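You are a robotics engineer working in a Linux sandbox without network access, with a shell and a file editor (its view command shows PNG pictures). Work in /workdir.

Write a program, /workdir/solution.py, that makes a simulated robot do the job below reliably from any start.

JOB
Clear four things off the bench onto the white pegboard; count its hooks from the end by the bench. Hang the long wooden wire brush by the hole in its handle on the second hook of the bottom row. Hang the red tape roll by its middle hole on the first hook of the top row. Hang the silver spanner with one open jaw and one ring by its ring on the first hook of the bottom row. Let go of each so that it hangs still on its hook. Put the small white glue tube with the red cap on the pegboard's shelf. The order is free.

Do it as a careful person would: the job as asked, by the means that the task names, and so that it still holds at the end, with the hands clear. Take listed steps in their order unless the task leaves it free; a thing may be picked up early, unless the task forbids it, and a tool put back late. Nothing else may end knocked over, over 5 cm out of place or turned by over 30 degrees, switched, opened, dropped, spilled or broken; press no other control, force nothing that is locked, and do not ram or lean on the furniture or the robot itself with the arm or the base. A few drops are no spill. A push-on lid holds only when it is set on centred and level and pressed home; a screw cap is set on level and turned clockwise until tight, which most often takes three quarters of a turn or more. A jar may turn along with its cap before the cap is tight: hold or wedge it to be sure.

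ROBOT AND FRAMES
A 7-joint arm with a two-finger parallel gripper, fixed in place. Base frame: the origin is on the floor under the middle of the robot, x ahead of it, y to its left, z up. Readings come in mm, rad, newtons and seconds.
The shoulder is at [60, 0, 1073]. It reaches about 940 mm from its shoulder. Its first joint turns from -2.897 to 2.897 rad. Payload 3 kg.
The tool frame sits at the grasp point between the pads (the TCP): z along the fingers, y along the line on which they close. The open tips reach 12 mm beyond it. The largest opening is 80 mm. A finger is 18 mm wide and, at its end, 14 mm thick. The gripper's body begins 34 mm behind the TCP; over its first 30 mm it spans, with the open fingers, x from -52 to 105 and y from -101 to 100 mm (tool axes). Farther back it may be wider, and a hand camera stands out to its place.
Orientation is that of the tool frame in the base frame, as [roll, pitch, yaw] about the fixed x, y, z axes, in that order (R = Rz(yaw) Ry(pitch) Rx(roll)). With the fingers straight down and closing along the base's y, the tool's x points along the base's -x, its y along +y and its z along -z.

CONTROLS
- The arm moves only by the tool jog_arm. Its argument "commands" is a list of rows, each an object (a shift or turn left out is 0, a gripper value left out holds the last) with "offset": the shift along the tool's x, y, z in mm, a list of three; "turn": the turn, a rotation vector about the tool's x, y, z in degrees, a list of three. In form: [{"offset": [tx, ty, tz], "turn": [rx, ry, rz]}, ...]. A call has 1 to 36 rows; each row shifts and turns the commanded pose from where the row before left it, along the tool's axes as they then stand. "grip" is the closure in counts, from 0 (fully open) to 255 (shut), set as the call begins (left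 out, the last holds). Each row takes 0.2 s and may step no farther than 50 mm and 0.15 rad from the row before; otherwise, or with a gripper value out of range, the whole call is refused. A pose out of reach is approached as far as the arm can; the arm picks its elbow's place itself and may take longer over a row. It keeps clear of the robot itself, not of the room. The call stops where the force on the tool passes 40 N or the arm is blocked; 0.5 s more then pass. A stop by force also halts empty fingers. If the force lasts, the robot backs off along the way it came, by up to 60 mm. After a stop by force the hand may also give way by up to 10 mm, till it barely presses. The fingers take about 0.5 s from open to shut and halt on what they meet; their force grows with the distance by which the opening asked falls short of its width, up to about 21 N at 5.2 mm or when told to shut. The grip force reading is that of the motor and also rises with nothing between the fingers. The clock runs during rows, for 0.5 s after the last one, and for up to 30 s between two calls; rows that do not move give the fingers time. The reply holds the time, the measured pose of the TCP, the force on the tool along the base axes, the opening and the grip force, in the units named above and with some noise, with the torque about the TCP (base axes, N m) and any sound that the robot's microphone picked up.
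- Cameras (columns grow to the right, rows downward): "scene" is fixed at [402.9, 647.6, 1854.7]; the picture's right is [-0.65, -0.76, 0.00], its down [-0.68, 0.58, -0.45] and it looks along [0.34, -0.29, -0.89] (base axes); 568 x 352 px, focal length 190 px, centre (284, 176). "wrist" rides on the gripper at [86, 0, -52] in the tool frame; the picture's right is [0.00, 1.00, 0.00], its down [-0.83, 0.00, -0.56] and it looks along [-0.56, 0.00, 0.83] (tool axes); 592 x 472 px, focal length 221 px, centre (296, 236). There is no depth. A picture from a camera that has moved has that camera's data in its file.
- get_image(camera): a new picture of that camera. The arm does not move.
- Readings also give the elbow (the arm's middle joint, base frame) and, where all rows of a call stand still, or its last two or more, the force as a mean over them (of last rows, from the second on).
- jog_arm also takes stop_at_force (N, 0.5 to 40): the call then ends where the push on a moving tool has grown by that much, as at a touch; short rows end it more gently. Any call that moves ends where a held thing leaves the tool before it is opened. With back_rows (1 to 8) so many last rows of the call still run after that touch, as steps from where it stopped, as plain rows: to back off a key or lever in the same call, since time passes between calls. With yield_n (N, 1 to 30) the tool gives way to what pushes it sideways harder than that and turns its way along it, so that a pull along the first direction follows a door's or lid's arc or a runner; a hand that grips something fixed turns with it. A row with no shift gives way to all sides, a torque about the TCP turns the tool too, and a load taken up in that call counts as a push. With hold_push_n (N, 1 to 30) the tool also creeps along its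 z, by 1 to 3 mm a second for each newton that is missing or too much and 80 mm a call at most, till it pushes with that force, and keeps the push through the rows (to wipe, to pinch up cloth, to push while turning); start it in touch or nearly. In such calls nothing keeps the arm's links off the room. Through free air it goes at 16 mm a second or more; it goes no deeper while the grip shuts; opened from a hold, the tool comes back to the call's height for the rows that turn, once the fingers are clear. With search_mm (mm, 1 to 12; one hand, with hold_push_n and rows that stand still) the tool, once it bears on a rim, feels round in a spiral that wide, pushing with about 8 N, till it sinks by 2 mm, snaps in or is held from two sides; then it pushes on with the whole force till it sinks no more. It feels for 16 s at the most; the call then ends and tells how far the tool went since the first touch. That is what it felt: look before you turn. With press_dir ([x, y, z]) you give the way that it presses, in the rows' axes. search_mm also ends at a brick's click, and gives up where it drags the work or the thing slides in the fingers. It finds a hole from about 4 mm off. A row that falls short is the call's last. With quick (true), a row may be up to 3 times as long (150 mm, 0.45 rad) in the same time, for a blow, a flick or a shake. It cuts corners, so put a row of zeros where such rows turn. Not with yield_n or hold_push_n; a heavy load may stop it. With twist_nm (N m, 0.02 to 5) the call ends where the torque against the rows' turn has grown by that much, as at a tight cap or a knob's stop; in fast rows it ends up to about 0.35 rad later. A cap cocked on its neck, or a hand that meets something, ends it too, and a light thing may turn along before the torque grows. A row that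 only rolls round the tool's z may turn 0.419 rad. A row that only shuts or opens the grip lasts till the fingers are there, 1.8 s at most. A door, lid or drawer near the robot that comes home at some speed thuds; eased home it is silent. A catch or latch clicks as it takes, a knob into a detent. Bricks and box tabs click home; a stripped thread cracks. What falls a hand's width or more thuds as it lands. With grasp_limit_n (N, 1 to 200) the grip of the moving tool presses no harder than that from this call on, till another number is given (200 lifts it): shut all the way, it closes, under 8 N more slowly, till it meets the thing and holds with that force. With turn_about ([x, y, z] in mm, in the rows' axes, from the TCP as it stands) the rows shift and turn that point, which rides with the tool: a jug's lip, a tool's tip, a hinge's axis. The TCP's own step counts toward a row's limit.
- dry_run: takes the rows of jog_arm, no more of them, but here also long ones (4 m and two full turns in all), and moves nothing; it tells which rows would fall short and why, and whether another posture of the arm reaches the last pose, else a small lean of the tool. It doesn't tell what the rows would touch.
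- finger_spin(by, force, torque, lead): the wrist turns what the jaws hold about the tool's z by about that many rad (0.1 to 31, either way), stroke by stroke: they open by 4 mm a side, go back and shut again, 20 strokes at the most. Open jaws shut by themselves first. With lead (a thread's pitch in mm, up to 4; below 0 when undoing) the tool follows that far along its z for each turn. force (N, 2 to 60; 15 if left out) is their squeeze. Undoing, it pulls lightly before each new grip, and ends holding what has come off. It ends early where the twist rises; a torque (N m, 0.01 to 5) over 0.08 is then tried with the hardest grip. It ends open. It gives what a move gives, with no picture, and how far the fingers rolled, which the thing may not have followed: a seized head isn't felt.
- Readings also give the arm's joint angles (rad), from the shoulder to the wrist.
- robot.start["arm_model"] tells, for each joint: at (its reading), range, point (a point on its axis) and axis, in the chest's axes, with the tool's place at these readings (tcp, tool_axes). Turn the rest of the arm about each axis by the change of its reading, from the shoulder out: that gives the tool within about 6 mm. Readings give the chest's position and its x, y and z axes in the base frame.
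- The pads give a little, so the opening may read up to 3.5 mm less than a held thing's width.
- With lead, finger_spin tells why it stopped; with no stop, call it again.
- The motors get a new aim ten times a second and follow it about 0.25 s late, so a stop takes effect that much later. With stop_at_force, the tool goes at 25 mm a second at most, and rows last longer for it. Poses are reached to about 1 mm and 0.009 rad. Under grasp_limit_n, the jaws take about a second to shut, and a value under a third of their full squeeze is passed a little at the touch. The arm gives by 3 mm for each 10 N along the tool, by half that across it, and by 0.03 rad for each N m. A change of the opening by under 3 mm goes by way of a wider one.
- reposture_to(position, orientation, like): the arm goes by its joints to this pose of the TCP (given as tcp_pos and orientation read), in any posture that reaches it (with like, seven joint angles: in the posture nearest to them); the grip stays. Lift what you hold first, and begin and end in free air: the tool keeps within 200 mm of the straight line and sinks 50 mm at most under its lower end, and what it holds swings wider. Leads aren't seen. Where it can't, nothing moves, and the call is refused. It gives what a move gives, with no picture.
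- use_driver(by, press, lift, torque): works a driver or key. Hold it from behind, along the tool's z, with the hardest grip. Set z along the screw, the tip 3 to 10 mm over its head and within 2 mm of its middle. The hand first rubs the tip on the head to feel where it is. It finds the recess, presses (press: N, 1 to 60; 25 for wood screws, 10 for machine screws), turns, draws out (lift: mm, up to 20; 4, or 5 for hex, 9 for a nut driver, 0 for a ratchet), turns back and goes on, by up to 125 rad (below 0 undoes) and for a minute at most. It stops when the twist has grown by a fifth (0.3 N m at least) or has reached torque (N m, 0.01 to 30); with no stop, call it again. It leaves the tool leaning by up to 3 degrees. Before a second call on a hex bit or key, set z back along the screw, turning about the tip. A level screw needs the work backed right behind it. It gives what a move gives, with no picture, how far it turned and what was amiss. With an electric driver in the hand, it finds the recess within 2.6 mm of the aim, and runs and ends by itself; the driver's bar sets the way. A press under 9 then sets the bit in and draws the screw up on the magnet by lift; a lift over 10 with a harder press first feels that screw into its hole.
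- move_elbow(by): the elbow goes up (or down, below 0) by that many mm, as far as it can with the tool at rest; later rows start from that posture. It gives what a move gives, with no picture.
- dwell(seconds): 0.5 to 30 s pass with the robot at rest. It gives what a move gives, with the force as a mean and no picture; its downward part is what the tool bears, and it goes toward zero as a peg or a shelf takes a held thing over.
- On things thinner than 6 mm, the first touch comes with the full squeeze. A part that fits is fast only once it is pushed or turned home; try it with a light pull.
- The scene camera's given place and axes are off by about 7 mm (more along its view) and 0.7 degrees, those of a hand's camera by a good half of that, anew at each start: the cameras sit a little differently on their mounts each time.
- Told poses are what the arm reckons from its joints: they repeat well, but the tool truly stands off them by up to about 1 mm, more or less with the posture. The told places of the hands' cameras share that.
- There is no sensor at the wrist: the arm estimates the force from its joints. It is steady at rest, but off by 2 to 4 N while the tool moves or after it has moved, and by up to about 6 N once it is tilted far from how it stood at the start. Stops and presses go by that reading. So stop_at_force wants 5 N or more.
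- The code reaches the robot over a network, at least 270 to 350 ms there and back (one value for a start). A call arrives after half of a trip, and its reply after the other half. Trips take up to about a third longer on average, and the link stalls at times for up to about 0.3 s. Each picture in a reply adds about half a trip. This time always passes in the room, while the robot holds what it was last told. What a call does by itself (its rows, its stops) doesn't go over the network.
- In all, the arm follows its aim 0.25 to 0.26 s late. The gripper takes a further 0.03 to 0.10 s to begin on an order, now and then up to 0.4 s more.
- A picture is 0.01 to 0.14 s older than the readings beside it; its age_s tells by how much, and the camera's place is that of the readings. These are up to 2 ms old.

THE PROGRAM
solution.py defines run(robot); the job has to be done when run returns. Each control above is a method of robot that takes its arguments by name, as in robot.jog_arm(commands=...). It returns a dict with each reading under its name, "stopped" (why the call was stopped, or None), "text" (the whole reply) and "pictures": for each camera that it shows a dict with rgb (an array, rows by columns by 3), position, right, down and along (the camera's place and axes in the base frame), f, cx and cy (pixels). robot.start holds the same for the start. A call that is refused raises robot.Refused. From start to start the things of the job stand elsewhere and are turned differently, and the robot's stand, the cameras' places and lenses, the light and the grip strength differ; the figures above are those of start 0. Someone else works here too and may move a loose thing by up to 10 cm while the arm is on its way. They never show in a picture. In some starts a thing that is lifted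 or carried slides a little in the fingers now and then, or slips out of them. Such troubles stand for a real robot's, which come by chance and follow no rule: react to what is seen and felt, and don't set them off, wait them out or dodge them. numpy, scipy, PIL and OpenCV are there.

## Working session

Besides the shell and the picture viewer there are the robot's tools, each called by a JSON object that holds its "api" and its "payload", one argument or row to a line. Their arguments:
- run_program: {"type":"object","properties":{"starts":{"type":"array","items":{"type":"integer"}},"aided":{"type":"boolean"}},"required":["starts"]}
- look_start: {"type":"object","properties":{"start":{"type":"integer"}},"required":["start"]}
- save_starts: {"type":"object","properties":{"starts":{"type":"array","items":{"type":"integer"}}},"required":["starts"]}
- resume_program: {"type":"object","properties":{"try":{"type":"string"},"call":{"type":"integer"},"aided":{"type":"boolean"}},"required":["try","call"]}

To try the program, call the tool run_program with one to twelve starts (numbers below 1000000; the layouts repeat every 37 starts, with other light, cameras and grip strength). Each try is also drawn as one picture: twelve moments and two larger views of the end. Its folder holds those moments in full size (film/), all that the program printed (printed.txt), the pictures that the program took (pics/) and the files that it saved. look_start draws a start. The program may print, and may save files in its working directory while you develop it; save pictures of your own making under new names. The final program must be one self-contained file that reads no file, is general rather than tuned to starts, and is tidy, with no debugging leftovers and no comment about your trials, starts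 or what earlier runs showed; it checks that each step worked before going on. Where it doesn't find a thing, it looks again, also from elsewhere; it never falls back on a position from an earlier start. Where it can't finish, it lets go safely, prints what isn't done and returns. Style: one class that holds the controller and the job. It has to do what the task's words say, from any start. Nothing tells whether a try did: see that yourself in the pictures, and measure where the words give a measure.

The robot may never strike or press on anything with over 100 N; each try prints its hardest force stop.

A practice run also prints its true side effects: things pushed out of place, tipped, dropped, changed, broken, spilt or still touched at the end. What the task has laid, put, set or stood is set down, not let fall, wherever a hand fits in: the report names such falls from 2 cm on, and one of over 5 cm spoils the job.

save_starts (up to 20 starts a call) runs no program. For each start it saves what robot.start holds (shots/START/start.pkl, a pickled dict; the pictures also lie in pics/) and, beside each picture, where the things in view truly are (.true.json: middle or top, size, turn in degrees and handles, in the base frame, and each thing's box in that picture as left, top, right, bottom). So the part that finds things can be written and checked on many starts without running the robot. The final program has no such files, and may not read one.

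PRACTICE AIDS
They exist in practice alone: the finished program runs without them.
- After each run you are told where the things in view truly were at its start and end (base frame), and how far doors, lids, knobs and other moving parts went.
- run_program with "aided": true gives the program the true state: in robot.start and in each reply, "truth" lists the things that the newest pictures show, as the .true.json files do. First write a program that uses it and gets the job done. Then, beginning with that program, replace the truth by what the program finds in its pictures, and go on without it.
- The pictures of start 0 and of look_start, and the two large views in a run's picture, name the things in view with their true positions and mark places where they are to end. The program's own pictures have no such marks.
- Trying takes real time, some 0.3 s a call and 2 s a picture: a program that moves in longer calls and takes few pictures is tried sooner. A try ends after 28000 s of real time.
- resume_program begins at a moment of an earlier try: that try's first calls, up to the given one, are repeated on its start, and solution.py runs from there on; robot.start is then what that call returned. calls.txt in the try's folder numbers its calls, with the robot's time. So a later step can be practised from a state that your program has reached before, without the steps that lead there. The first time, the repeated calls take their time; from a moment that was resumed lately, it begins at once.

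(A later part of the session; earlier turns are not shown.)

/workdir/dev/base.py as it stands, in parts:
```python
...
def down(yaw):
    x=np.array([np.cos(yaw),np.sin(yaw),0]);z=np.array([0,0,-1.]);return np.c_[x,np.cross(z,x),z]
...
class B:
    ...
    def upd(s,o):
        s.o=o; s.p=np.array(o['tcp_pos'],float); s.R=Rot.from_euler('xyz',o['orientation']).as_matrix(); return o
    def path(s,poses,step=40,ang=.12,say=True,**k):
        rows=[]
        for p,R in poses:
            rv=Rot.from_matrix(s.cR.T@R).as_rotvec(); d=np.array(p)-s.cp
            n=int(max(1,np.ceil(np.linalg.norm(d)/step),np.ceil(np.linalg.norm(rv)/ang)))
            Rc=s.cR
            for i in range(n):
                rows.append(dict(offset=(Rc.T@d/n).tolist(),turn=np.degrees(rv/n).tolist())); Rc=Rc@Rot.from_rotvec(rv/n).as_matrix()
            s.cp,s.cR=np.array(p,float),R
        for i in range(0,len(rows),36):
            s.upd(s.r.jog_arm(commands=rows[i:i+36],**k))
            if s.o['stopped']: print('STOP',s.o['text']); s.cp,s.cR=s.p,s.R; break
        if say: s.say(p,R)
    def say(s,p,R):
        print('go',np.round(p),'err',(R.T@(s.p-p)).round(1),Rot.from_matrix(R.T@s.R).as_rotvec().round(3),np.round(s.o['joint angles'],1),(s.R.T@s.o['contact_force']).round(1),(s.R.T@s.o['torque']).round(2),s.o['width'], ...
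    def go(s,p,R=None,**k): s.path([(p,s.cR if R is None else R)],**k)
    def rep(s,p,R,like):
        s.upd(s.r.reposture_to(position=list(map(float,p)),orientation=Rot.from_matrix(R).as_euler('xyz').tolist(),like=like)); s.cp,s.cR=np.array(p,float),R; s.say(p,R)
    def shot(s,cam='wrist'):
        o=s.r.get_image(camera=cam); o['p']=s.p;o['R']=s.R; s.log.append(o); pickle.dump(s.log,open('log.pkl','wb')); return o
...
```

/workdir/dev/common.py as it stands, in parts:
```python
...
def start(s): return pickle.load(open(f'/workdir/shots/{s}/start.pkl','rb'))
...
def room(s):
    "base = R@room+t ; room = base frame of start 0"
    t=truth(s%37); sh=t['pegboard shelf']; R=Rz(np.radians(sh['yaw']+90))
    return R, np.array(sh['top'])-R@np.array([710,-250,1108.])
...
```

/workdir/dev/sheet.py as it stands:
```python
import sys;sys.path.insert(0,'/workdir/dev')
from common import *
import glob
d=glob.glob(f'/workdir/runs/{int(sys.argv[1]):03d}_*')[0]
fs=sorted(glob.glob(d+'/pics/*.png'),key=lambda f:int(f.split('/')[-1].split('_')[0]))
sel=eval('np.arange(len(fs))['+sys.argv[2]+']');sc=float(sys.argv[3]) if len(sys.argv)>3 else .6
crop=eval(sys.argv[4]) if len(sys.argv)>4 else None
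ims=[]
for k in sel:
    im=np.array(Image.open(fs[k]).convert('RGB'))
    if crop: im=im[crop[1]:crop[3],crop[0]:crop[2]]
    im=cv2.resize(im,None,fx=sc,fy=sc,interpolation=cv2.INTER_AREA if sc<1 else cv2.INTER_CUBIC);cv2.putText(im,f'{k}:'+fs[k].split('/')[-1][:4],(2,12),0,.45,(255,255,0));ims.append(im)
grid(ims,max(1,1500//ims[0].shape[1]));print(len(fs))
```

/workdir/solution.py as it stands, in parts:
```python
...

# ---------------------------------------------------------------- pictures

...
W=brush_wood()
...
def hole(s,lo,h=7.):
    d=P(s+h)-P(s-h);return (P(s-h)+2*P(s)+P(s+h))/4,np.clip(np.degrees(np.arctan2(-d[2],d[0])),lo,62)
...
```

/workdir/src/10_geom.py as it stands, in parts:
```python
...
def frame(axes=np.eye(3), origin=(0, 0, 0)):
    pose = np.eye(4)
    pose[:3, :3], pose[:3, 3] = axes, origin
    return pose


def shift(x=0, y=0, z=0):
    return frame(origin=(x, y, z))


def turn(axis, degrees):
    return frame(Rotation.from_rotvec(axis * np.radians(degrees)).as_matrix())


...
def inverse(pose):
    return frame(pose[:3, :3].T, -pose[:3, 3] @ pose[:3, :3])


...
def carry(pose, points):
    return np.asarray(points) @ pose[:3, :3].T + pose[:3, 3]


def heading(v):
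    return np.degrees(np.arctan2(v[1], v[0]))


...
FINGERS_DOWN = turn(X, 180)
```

View /workdir/v/a.png

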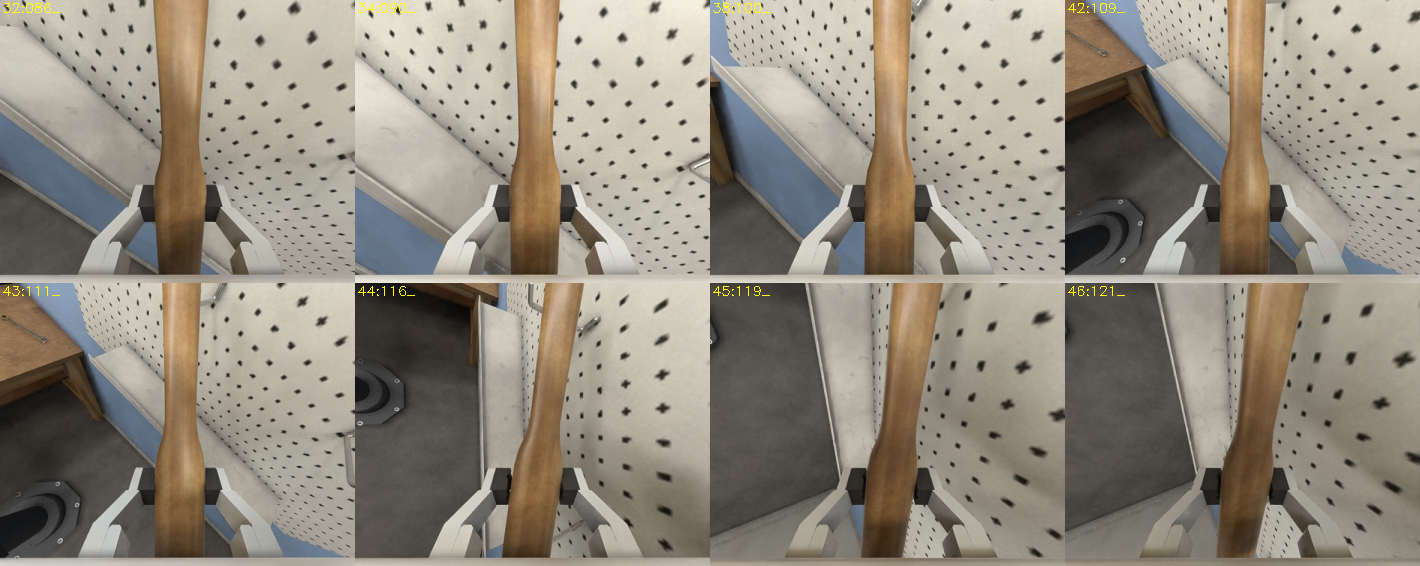

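```bash
cd /workdir
cat > dev/exp2.py <<'E'
def run(robot):
    b=B(robot)
    sh=b.T('pegboard shelf');W=turn(Z,sh['yaw']+90);W[:3,3]=sh['top']-W[:3,:3]@[710,-250,1108]
    def go(T,**k):
        b.go(T[:3,3],T[:3,:3],say=False,**k)
    def st(n): print(n,carry(inverse(W),b.p).round(1),(W[:3,:3].T@b.o['contact_force']).round(1),b.o['width'],np.round(b.o['joint angles'],1))
    c=robot.start['pictures']['scene'];p=c['position']+c['along']*330
    go(frame(b.R,[420,0,1400]))
    for a in (0,90):
        T=shift(*p)@turn(Z,heading(c['along'])+90+a)@FINGERS_DOWN
        T=shift(*p)@turn(c['right'],-35)@shift(*-p)@T@shift(z=90)
        try: b.rep(T[:3,3],T[:3,:3],[-1.2,0,0,1.2,0,1.6,0]);b.shot('scene')['q']=b.o['joint angles']
        except robot.Refused as e: print(e)
    b.rep([420,0,1300],down(np.pi),[0,-.5,0,2,0,1.6,0])
    H=turn(Z,180)@FINGERS_DOWN
    go(W@shift(520,420,1000)@H);go(W@shift(640,500,900)@H,grip=255);go(W@shift(670,520,838)@H,step=10);st('above')
    for z in (834,832,831,830,829,828): go(W@shift(670,520,z)@H,step=1);st(z)
    go(W@shift(670,500,900)@H)
    T=W@shift(740,400,1000)@H@turn(Y,-60);go(T);st('wall');go(W@shift(790,400,1000)@H@turn(Y,-60),step=1.5,stop_at_force=7);st('wall');go(W@shift(700,400,950)@H@turn(Y,-15))
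    b.upd({**b.o,**b.shot()});t=b.T('spanner');S=inverse(W)@shift(*t['centre'])@turn(Z,t['yaw']+180);print(S[:3,3],heading(S[:3,0]))
    g=carry(S,[40,0,0]);T=shift(g[0],g[1],840)@H@turn(Y,-15)
    go(W@shift(z=20)@T,step=8,stop_at_force=8);st('over');b.shot()
    go(W@shift(z=-4)@T,step=1,stop_at_force=6);st('on');b.shot()
    T=inverse(W)@frame(b.R,b.p)
    go(W@shift(z=-1.5)@T);st('press');go(W@shift(-100,0,-1.5)@T,step=6);st('drawn');b.upd({**b.o,**b.shot()});t=b.T('spanner');S=inverse(W)@shift(*t['centre'])@turn(Z,t['yaw']+180);print(S[:3,3],heading(S[:3,0]))
    go(W@shift(-100,0,50)@T)
E
sed -i "s/print('STOP',s.o\['text'\])/print('STOP',s.o['stopped'])/" dev/base.py
cat dev/base.py src/10_geom.py dev/exp2.py > solution.py
```

```text
(no output)
```

{"api": "run_program", "payload": {
  "starts": [24],
  "aided": true
}}

```text
start 24: the program ran to its end; ended at 55 s after 26 calls; force stops 0; side effects: none; picture: runs/010_start24/film.png
truly, at the start (base frame, mm): wire brush middle [445.0, 209.0, 840.0], turned 99.0 degrees; bottom second pegboard hook top [441.0, -633.0, 1303.0], turned -135.0 degrees; insulating tape roll middle [706.0, 0.0, 829.0], turned 97.0 degrees; top left pegboard hook top [616.0, -448.0, 1507.0], turned -135.0 degrees; spanner middle [821.0, -282.0, 824.0], turned -132.0 degrees; bottom left pegboard hook top [632.0, -465.0, 1302.0], turned -135.0 degrees; glue tube middle [722.0, 109.0, 826.0], turned 154.0 degrees; pegboard shelf top [361.0, -715.0, 1108.0], turned -135.0 degrees
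truly, at the end (base frame, mm): wire brush middle [445.0, 209.0, 840.0], turned 99.0 degrees; bottom second pegboard hook top [441.0, -633.0, 1303.0], turned -135.0 degrees; insulating tape roll middle [706.0, 0.0, 829.0], turned 97.0 degrees; top left pegboard hook top [616.0, -448.0, 1507.0], turned -135.0 degrees; spanner middle [816.0, -276.0, 824.0], turned -127.0 degrees; bottom left pegboard hook top [632.0, -465.0, 1302.0], turned -135.0 degrees; glue tube middle [722.0, 109.0, 826.0], turned 154.0 degrees; pegboard shelf top [361.0, -715.0, 1108.0], turned -135.0 degrees; magnifier lens middle [1025.0, -36.0, 1149.0], turned to 0.0 degrees (shut 0.0, open 55.0)
truly, parts that move: magnifier lens turns from 0 (shut) to 55 (open) degrees: 0 at the start, 0 to 0 on the way, 0 at the end
it found no way there; nothing moved
it found no way there; nothing moved
go [ 420    0 1300] err [0.2 0.2 0. ] [-0.001  0.002  0.001] [ 0.  -0.6  0.   2.   0.   1.7  0. ] [-0.5  1.   0.2] [ 0.11  0.01 -0.05] 80.0 0.0 4.3
above [651.2 507.7 874. ] [-0.   0.6  0.3] 0.0 [-0.2  1.3 -0.   0.5  0.   1.3  0.6]
834 [651.  507.7 870.1] [-0.1  1.1 -0.1] 0.0 [-0.2  1.3 -0.   0.5  0.   1.3  0.6]
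832 [652.3 507.7 867.6] [-0.1  0.6 -0.4] 0.0 [-0.2  1.3 -0.   0.5  0.   1.3  0.6]
831 [651.1 507.8 866.3] [-0.2  0.4 -0.3] 0.0 [-0.2  1.3 -0.   0.5  0.   1.3  0.6]
830 [651.5 507.6 865.5] [-0.2  0.8 -0.3] 0.0 [-0.2  1.3 -0.   0.5  0.   1.3  0.6]
829 [651.5 507.5 864.5] [-0.3  0.6 -0.5] 0.0 [-0.2  1.3 -0.   0.5  0.   1.3  0.6]
828 [651.5 507.5 863.6] [-0.7  0.6 -0.6] 0.0 [-0.2  1.3 -0.   0.5  0.   1.3  0.6]
wall [ 721.7  387.9 1035.5] [-0.6 -0.1 -1.3] 0.0 [ 0.3  0.8 -0.9  1.6 -0.6 -0.   1.3]
STOP stopped in row 33: the force on the tool changed by as much as was asked; the commanded pose now lies on the row's line, as far along as the tool got
wall [ 765.8  387.3 1034.1] [-0.8  1.3 -1.3] 0.0 [ 0.1  0.9 -0.7  1.4 -0.5  0.1  1.2]
[729.092 381.446 824.   ] 93.00000000000001
over [726.5 420.5 859.7] [-0.5  0.5 -0.8] 0.0 [-0.3  1.1 -0.   1.  -0.1  0.9  0.6]
STOP stopped in row 24: the force on the tool changed by as much as was asked; the commanded pose now lies on the row's line, as far along as the tool got
on [726.8 421.1 840.1] [-0.5  0.5  0.1] 0.0 [-0.3  1.1 -0.   1.  -0.1  0.8  0.6]
press [726.8 421.2 840. ] [-1.1  0.1  2.5] 0.0 [-0.3  1.1 -0.   1.  -0.1  0.8  0.6]
drawn [626.6 420.8 838.1] [ 0.4  0.4 -1. ] 0.0 [-0.2  0.8 -0.1  1.6 -0.2  0.6  0.7]
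[721.314 382.153 824.   ] 98.0
```

```bash
cd /workdir && ls && cat src/10_geom.py && cat src/20_pictures.py && cat src/30_shapes.py
```

```text
dev
pics
runs
shots
solution.py
src
start0
v
"""Clears a wire brush, a tape roll, a spanner and a glue tube from the bench onto the pegboard.

Lengths are in mm, poses are 4 x 4 matrices. Once the pegboard is found, all poses are in the
room frame: x into the board from its face, y towards the bench from its last column of holes,
z up from the floor.
"""
from collections import namedtuple
from itertools import product

import cv2
import numpy as np
from scipy import ndimage
from scipy.interpolate import PchipInterpolator
from scipy.optimize import least_squares
from scipy.spatial import cKDTree
from scipy.spatial.transform import Rotation

X, Y, Z = np.eye(3)


# ---------------------------------------------------------------- geometry

def norm(v):
    return np.linalg.norm(v, axis=-1)


def unit(v):
    return v / np.maximum(norm(v), 1e-9)[..., None]


def frame(axes=np.eye(3), origin=(0, 0, 0)):
    pose = np.eye(4)
    pose[:3, :3], pose[:3, 3] = axes, origin
    return pose


def shift(x=0, y=0, z=0):
    return frame(origin=(x, y, z))


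def turn(axis, degrees):
    return frame(Rotation.from_rotvec(axis * np.radians(degrees)).as_matrix())


def twist(v):
    """The pose made of a shift and a rotation vector."""
    return frame(cv2.Rodrigues(np.array(v[3:], float))[0], v[:3])


def inverse(pose):
    return frame(pose[:3, :3].T, -pose[:3, 3] @ pose[:3, :3])


def between(a, b):
    """The shift and rotation vector, in the axes of a, that lead from a to b."""
    step = inverse(a) @ b
    return np.r_[step[:3, 3], Rotation.from_matrix(step[:3, :3]).as_rotvec()]


def carry(pose, points):
    return np.asarray(points) @ pose[:3, :3].T + pose[:3, 3]


def heading(v):
    return np.degrees(np.arctan2(v[1], v[0]))


def subdivide(start, poses, step, angle):
    """The poses along straight legs through the given ones, at most step mm and angle rad apart."""
    path = []
    for goal in poses:
        leg = between(start, goal)
        count = max(1, int(np.ceil(max(norm(leg[:3]) / step, norm(leg[3:]) / angle))))
        path += [start @ twist(leg * (i + 1) / count) for i in range(count)]
        start = goal
    return path


def segment_distance(points, a, b):
    a, b = np.asarray(a, float), np.asarray(b, float)
    t = np.clip((points - a) @ (b - a) / max((b - a) @ (b - a), 1e-9), 0, 1)
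    return norm(points - a - t[..., None] * (b - a))


def box_distance(points, low, high):
    outside = np.maximum(np.subtract(low, points), np.subtract(points, high))
    return norm(np.maximum(outside, 0)) + np.minimum(outside.max(-1), 0)


def beads(a, b, radius, count):
    """A row of spheres, each given as x, y, z and radius."""
    return np.c_[np.linspace(a, b, count), np.full(count, float(radius))]


FINGERS_DOWN = turn(X, 180)


# ---------------------------------------------------------------- pictures

Picture = namedtuple("Picture", "rgb pose f centre free")   # free: pixels that the hand doesn't hide


def project(picture, points):
    local = carry(inverse(picture.pose), points)
    return local[..., :2] / np.maximum(local[..., 2:], 1) * picture.f + picture.centre


def rays(picture, pixels):
    flat = (pixels - picture.centre) / picture.f
    return np.concatenate([flat, np.ones_like(flat[..., :1])], -1) @ picture.pose[:3, :3].T


def sample(image, pixels, method=cv2.INTER_LINEAR):
    """The image's values at a two-dimensional array of pixels; zero outside of it."""
    return cv2.remap(image, np.clip(pixels, -9, 9999).astype(np.float32), None, method)


def in_view(picture, pixels):
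    return sample(picture.free, pixels, cv2.INTER_NEAREST) > 0


def blur(image, sigma):
    return cv2.GaussianBlur(image.astype(np.float32), (0, 0), sigma)


def edge_normals(picture, points, tangents):
    pixels = project(picture, points)
    return pixels, unit(project(picture, points + 0.1 * tangents) - pixels)[..., ::-1] * (1, -1)


def nearest_edges(picture, pixels, normals, reach):
    """For each pixel, how far along its normal the likeliest edge lies, and that edge's contrast."""
    offsets = np.arange(-2.5 * reach - 1, 2.5 * reach + 1.01, 0.25)
    line = pixels[:, None] + normals[:, None] * offsets[:, None]
    along = normals[:, None, ::-1] * (1, -1)
    profile = sum(sample(picture.rgb, line + k * along, cv2.INTER_CUBIC) for k in (-1.5, 0, 1.5)) / 3
    slope, offsets = norm(profile[:, 4:] - profile[:, :-4]), offsets[3:-3]
    before, here, after = slope[:, :-2], slope[:, 1:-1], slope[:, 2:]
    peaks = here * (here >= before) * (here > after)
    best = np.arange(len(pixels)), (np.sqrt(peaks) * np.exp(-0.5 * (offsets / reach) ** 2)).argmax(1)
    fine = 0.125 * (after - before)[best] / np.maximum((2 * here - before - after)[best], 1e-3)
    return offsets[best[1]] + np.clip(fine, -0.2, 0.2), peaks[best]


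def fit_outline(picture, outline, pose, spread, reaches=(5, 3, 2, 1.5, 1.5), prior=None):
    """Moves a shape till its outline lies on the picture's edges.

    spread tells how far each of the pose's six freedoms may be from the prior pose. Gives the pose
    and the share of the outline that lies on an edge.
    """
    prior = pose if prior is None else prior
    share = 0
    for reach in reaches:
        points, tangents = outline(carry(inverse(pose), picture.pose[:3, 3]))
        pixels, normals = edge_normals(picture, carry(pose, points), tangents @ pose[:3, :3].T)
        seen = in_view(picture, pixels[None])[0]
        if seen.sum() < 12:
            return pose, 0
        points, pixels, normals = points[seen], pixels[seen], normals[seen]
        offset, contrast = nearest_edges(picture, pixels, normals, reach)
        trust = np.minimum(contrast / 10, 1)
        moves = [project(picture, carry(pose @ twist(v), points)) - pixels for v in np.eye(6) * 1e-4]
        jacobian = (np.array(moves) * normals).sum(-1).T / 1e-4
        stiffness, strain, step = np.diag(1 / np.square(spread)), between(prior, pose), np.zeros(6)
        for scale in np.geomspace(reach, 0.4 * reach, 5):
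            weighted = jacobian.T * trust / (1 + ((offset - jacobian @ step) / scale) ** 2) ** 2
            step = np.linalg.solve(weighted @ jacobian + stiffness, weighted @ offset - stiffness @ strain)
        pose = pose @ twist(step)
        share = np.mean(trust * np.exp(-0.5 * ((offset - jacobian @ step) / 0.8) ** 2))
    return pose, share


def best_fit(picture, outline, guesses, spread, prior=None):
    """Fits a shape from each of several guesses and keeps the best fit."""
    fits = [fit_outline(picture, outline, guess, spread, (12, 8, 5, 3, 2, 1.5, 1.5), prior) for guess in guesses]
    return max(fits, key=lambda fit: fit[1])


# ---------------------------------------------------------------- shapes
# A shape is a function that gives the points and tangents of its outline as seen from an eye.
# A thing's frame has its origin on the bench under its middle, z up and x towards its hole or cap.

def loft(x, half_width, half_height, middle, power=2.0):
    """A smooth body along x with superelliptic cross-sections."""
    angle = np.linspace(0, 2 * np.pi, 41) + 0.01
    radius = (abs(np.cos(angle)) ** power + abs(np.sin(angle)) ** power) ** (-1 / power)
    mesh = np.stack([np.outer(x, np.ones(41)), np.outer(half_width, radius * np.cos(angle)),
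                     middle[:, None] + np.outer(half_height, radius * np.sin(angle))], -1)
    normals = unit(np.cross(np.gradient(mesh, axis=1), np.gradient(mesh, axis=0))).reshape(-1, 3)
    index, mesh = np.arange(len(normals)).reshape(len(x), -1), mesh.reshape(-1, 3)
    a = np.r_[index[:, :-1].ravel(), index[:-1, ::3].ravel()]
    b = np.r_[index[:, 1:].ravel(), index[1:, ::3].ravel()]

    def outline(eye):
        facing = ((eye - mesh) * normals).sum(1)
        crossing = facing[a] * facing[b] < 0
        i, j = a[crossing], b[crossing]
        t = (facing[i] / (facing[i] - facing[j]))[:, None]
        points = mesh[i] * (1 - t) + mesh[j] * t
        return points, unit(np.cross(normals[i] * (1 - t) + normals[j] * t, eye - points))
    return outline


def wall(corners, top, foot=None):
    """An upright wall along a line of corners, with the material on its left."""
    corners = np.asarray(corners, float)
    run = np.r_[0, np.cumsum(norm(np.diff(corners, axis=0)))]
    line = np.c_[[np.interp(np.arange(0.5, run[-1], 1.5), run, c) for c in corners.T]].T
    line = np.c_[line, np.zeros(len(line))]
    tangents = unit(np.gradient(line, axis=0))

    def outline(eye):
        if foot is None:
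            return line + top * Z, tangents
        shown = (unit(eye - line) * np.cross(tangents, Z)).sum(1) > 0.15
        return np.r_[line + top * Z, line[shown] + foot * Z], np.r_[tangents, tangents[shown]]
    return outline


def arc(x, y, radius, start=0, end=360):
    angle = np.radians(np.linspace(start, end, 40))
    return np.c_[x + radius * np.cos(angle), y + radius * np.sin(angle)]


def joined(*shapes):
    return lambda eye: tuple(np.concatenate(part) for part in zip(*(shape(eye) for shape in shapes)))


def brush_wood():
    end = np.cos(np.linspace(0.3, np.pi / 2, 7))
    x = np.r_[-119 - 15.5 * end, np.arange(-114, -30, 4), np.arange(-30, 121, 2), 122.5 + 13 * end[::-1]]
    taper = (1 - end ** 1.68) ** (1 / 1.68)
    taper = np.r_[taper, np.ones(len(x) - 14), taper[::-1]]
    width = PchipInterpolator([-115, -60, -12, -2, 6, 14, 22, 40, 70, 100, 122],
                              [15.05, 15.2, 15, 13.35, 11, 9.8, 9.4, 9.73, 10.63, 11.6, 12.1])
    return loft(x, width(np.clip(x, -115, 122)) * taper,
                np.interp(x, [-10, 20, 70, 122], [8.5, 7.9, 7.3, 7.2]) * taper,
                np.interp(x, [-135, -10, 20, 70, 135], [28.5, 28.7, 30.1, 31.3, 33.3]), 3.2)
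```

```bash
cd /workdir && cat dev/common.py dev/base.py dev/lat.py dev/kin.py
```

```text
import pickle,json,numpy as np,cv2
from PIL import Image
def truth(s):
    return {x['name']:x for x in json.load(open(f'/workdir/shots/{s}/pics/000_scene.true.json'))['things']}
def start(s): return pickle.load(open(f'/workdir/shots/{s}/start.pkl','rb'))
def Rz(a):
    c,s=np.cos(a),np.sin(a); return np.array([[c,-s,0],[s,c,0],[0,0,1.]])
def room(s):
    "base = R@room+t ; room = base frame of start 0"
    t=truth(s%37); sh=t['pegboard shelf']; R=Rz(np.radians(sh['yaw']+90))
    return R, np.array(sh['top'])-R@np.array([710,-250,1108.])
def rect(cam,o,eu,ev,ur,vr,s,grid=10):
    c,C,im=cam[:3]
    u=np.arange(ur[0],ur[1],1/s);v=np.arange(vr[0],vr[1],1/s)[::-1]
    P=np.array(o)+u[None,:,None]*np.array(eu)+v[:,None,None]*np.array(ev)
    q=(P-c)@C; m=(q[...,:2]/q[...,2:]*221+[295.5,235.5]).astype('f4')
    out=cv2.remap(im,m[...,0],m[...,1],cv2.INTER_CUBIC)
    if grid:
        o2=out.copy()
        for a in range(int(np.ceil(ur[0]/grid))*grid,int(ur[1]),grid):
            k=int(round((a-u[0])*s));cv2.line(o2,(k,0),(k,9999),(0,255,255));cv2.putText(out,str(a),(k,10),0,.35,(255,255,0));cv2.putText(o2,str(a),(k,10),0,.35,(255,255,0))
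        for a in range(int(np.ceil(vr[0]/grid))*grid,int(vr[1]),grid):
            k=int(round((v[0]-a)*s));cv2.line(o2,(0,k),(9999,k),(0,255,255));cv2.putText(out,str(a),(0,k),0,.35,(255,255,0));cv2.putText(o2,str(a),(0,k),0,.35,(255,255,0))
        out=cv2.addWeighted(out,.7,o2,.3,0)
    return out
def tri(cams,obs):
    A=np.zeros((3,3));b=np.zeros(3);Ls=[]
    for k,px in obs.items():
        c,C=cams[k][:2];d=C@np.r_[(np.array(px)-[295.5,235.5])/221,1];d/=np.linalg.norm(d);M=np.eye(3)-np.outer(d,d);A+=M;b+=M@c;Ls.append((M,c))
    p=np.linalg.solve(A,b);return p.round(1),[round(float(np.linalg.norm(M@(p-c))),1) for M,c in Ls]
def save(rows,n='a'):
    if isinstance(rows,np.ndarray): rows=[[rows]]
    rows=[np.hstack([np.pad(i,((0,max(j.shape[0] for j in r)-i.shape[0]),(0,0),(0,0))) for i in r]) for r in rows];w=max(r.shape[1] for r in rows)
    Image.fromarray(np.vstack([np.pad(r,((0,0),(0,w-r.shape[1]),(0,0))) for r in rows])).save(f'/workdir/v/{n}.png')
def grid(ims,k,n='a'): save([ims[i:i+k] for i in range(0,len(ims),k)],n)
import pickle, numpy as np, cv2
from scipy.spatial.transform import Rotation as Rot
np.set_printoptions(suppress=True,precision=3,linewidth=170)
def unit(v): v=np.asarray(v,float); return v/np.linalg.norm(v)
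CAM=np.array([86,0,-52.]); CAMR=np.array([[0,1,0],[-.8266,0,-.5628],[-.5628,0,.8266]]).T
def down(yaw):
    x=np.array([np.cos(yaw),np.sin(yaw),0]);z=np.array([0,0,-1.]);return np.c_[x,np.cross(z,x),z]
def facing(th):
    z=np.array([np.cos(th),0,-np.sin(th)]);x=np.array([np.sin(th),0,np.cos(th)]);return np.c_[x,np.cross(z,x),z]
class B:
    def __init__(s,robot):
        s.r=robot; s.upd(robot.start if 'tcp_pos' in robot.start else robot.dwell(seconds=.5)); s.log=[]; s.cp,s.cR=s.p,s.R
    def upd(s,o):
        s.o=o; s.p=np.array(o['tcp_pos'],float); s.R=Rot.from_euler('xyz',o['orientation']).as_matrix(); return o
    def path(s,poses,step=40,ang=.12,say=True,**k):
        rows=[]
        for p,R in poses:
            rv=Rot.from_matrix(s.cR.T@R).as_rotvec(); d=np.array(p)-s.cp
            n=int(max(1,np.ceil(np.linalg.norm(d)/step),np.ceil(np.linalg.norm(rv)/ang)))
            Rc=s.cR
            for i in range(n):
                rows.append(dict(offset=(Rc.T@d/n).tolist(),turn=np.degrees(rv/n).tolist())); Rc=Rc@Rot.from_rotvec(rv/n).as_matrix()
            s.cp,s.cR=np.array(p,float),R
        for i in range(0,len(rows),36):
            s.upd(s.r.jog_arm(commands=rows[i:i+36],**k))
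            if s.o['stopped']: print('STOP',s.o['stopped']); s.cp,s.cR=s.p,s.R; break
        if say: s.say(p,R)
    def say(s,p,R):
        print('go',np.round(p),'err',(R.T@(s.p-p)).round(1),Rot.from_matrix(R.T@s.R).as_rotvec().round(3),np.round(s.o['joint angles'],1),(s.R.T@s.o['contact_force']).round(1),(s.R.T@s.o['torque']).round(2),s.o['width'],s.o['grasp_force'],s.o['time_s'])
    def go(s,p,R=None,**k): s.path([(p,s.cR if R is None else R)],**k)
    def rep(s,p,R,like):
        s.upd(s.r.reposture_to(position=list(map(float,p)),orientation=Rot.from_matrix(R).as_euler('xyz').tolist(),like=like)); s.cp,s.cR=np.array(p,float),R; s.say(p,R)
    def shot(s,cam='wrist'):
        o=s.r.get_image(camera=cam); o['p']=s.p;o['R']=s.R; s.log.append(o); pickle.dump(s.log,open('log.pkl','wb')); return o
    def T(s,n): return [t for t in s.o['truth'] if t['name']==n][0]
import numpy as np, cv2
from scipy.spatial import cKDTree
from scipy.optimize import least_squares
from scipy.spatial.transform import Rotation as Rot
from scipy import ndimage as ndi
PITCH=25.4
def dots(rgb):
    g=cv2.GaussianBlur(rgb.astype(np.float32).mean(2),(0,0),.7)
    bg=cv2.morphologyEx(g,cv2.MORPH_CLOSE,np.ones((19,19)))
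    bg=cv2.GaussianBlur(bg,(0,0),2)
    dark=np.clip(1-g/bg,0,1)
    n,lab,st,_=cv2.connectedComponentsWithStats((dark>.25).astype('u1'))
    idx=np.arange(1,n)
    c=np.array(ndi.center_of_mass(np.clip(dark-.2,0,1),lab,idx))[:,::-1]
    w,h,a=st[1:,2],st[1:,3],st[1:,4]
    ok=(a>=2)&(np.maximum(w,h)<20)&(a>.35*w*h)&(np.maximum(w,h)<3.5*np.minimum(w,h)+1)&(ndi.mean(bg,lab,idx)>80)
    ok&=(st[1:,0]>0)&(st[1:,1]>0)&(st[1:,0]+w<rgb.shape[1])&(st[1:,1]+h<rgb.shape[0])
    return c[ok]
def grow(xy,seed,d,px):
    q=(xy-xy[seed])/d
    for rad in (1.5,2.5,4,6,9,14,22,50,50):
        ij=np.round(q); ok=(np.abs(q-ij).max(1)<(.2 if rad<9 else .13))&(np.linalg.norm(ij,axis=1)<=rad)
        if ok.sum()<7: return None
        H,_=cv2.findHomography(px[ok],ij[ok])
        q=cv2.perspectiveTransform(px[None],H)[0]
    return px[ok],ij[ok]
def lattice(pic):
    px=dots(pic['rgb']); C=np.c_[pic['right'],pic['down'],pic['along']]
    rays=np.c_[(px-[pic['cx'],pic['cy']])/pic['f'],np.ones(len(px))]@C.T
    y0=np.arctan2(C[1,2],C[0,2]);best=(0,)
    for yaw in y0+np.radians(np.arange(-70,71,4)):
        r=rays@Rot.from_euler('z',yaw).as_matrix(); k=r[:,0]>.3
        if k.sum()<20: continue
        xy=r[k,1:]/r[k,:1]; T=cKDTree(xy); d=np.median(T.query(xy,3)[0][:,2])
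        off=np.array([(a,b) for a in(-1,0,1) for b in (-1,0,1)])*d
        e=T.query(xy[:,None]+off)[0].max(1)/d
        sc=np.clip(.2-e,0,1).sum()
        if sc>best[0]: best=(sc,xy,e.argmin(),d,px[k])
    return grow(*best[1:])
exec(open('/workdir/src/10_geom.py').read())
import sys;sys.path.insert(0,'/workdir/dev')
from common import *
np.set_printoptions(suppress=True,precision=2,linewidth=190)
d=start(0);M=d['arm_model'];ch=np.array([0,0,1073.])
PT=np.array(M['point'])+ch;AX=unit(np.array(M['axis']));AT=np.array(M['at']);LIM=np.array(M['range'])
T0=frame(Rotation.from_matrix(np.array(M['tool_axes']).T).as_matrix(),M['tcp']+ch)
def fk(q):
    T=np.eye(4);out=[]
    for k in range(7):
        S=np.tile(np.eye(4),(len(q),1,1));S[:,:3,:3]=Rotation.from_rotvec(np.outer(q[:,k]-AT[k],AX[k])).as_matrix();S[:,:3,3]=PT[k]-S[:,:3,:3]@PT[k]
        T=T@S;out.append(T)
    return np.stack(out,1)
def ik(q,T,n):
    for _ in range(n):
        L=fk(q);E=L[:,6]@T0
        e=np.c_[(T[:3,3]-E[:,:3,3])/1000,Rotation.from_matrix(T[:3,:3]@E[:,:3,:3].transpose(0,2,1)).as_rotvec()]
        a=np.einsum('nkij,kj->nki',L[...,:3,:3],AX);p=np.einsum('nkij,kj->nki',L[...,:3,:3],PT)+L[...,:3,3]
        J=np.concatenate([np.cross(a,E[:,None,:3,3]-p)/1000,a],-1)
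        dq=(J@np.linalg.solve(J.transpose(0,2,1)@J+1e-4*np.eye(6),e[...,None]))[...,0]
        q=np.clip(q+dq/np.maximum(1,abs(dq).max(1,keepdims=True)/.4),*LIM.T)
    return q,norm(e)
def best(path):
    q=np.random.default_rng(0).uniform(LIM[:,0],LIM[:,1],(150,7));q[:,3]=2;q,e=ik(q,path[0],30);q=q[e<1e-3];m=np.ones(len(q));q0=q
    if not len(q): return -9,None,None
    for T in path:
        q,e=ik(q,T,4);m=np.minimum(m,np.minimum(q-LIM[:,0],LIM[:,1]-q).min(1)-(e>2e-3))
    k=m.argmax();return m[k],q0[k],q[k]
def facing(th): return turn(Y,th-90)@FINGERS_DOWN
if __name__=='__main__':
    def onz(s,px,z):
        p=start(s)['pictures']['scene'];r=np.c_[p['right'],p['down'],p['along']]@[(px[0]-284)/p['f'],(px[1]-176)/p['f'],1];return p['position']+r*(z-p['position'][2])/r[2]
    print(onz(0,(432,302),745),onz(3,(397,656-352),745),onz(9,(333,1261-1056),745),[onz(9,(380,1100-1056),z) for z in (1450,1550,1650)])
    S=[0,3,24,21,10,7,8,26];print(S)
    for ps,al,end in((0,0,19),(0,15,19),(0,40,19),(45,0,10),(-45,0,10),(90,0,10),(-90,0,10),(90,40,10),(-90,40,10)):
        o=[]
        for s in S:
            R,t=room(s);W=frame(R,t)
            path=[W@shift(682,-136,1306)@facing(th)@turn(Z,ps)@shift(-150,0,4)@turn(Y,al) for th in np.linspace(60,end,10)]
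            r=best(path);o.append(r[0])
        print(ps,al,np.array(o),r[1],r[2])
```

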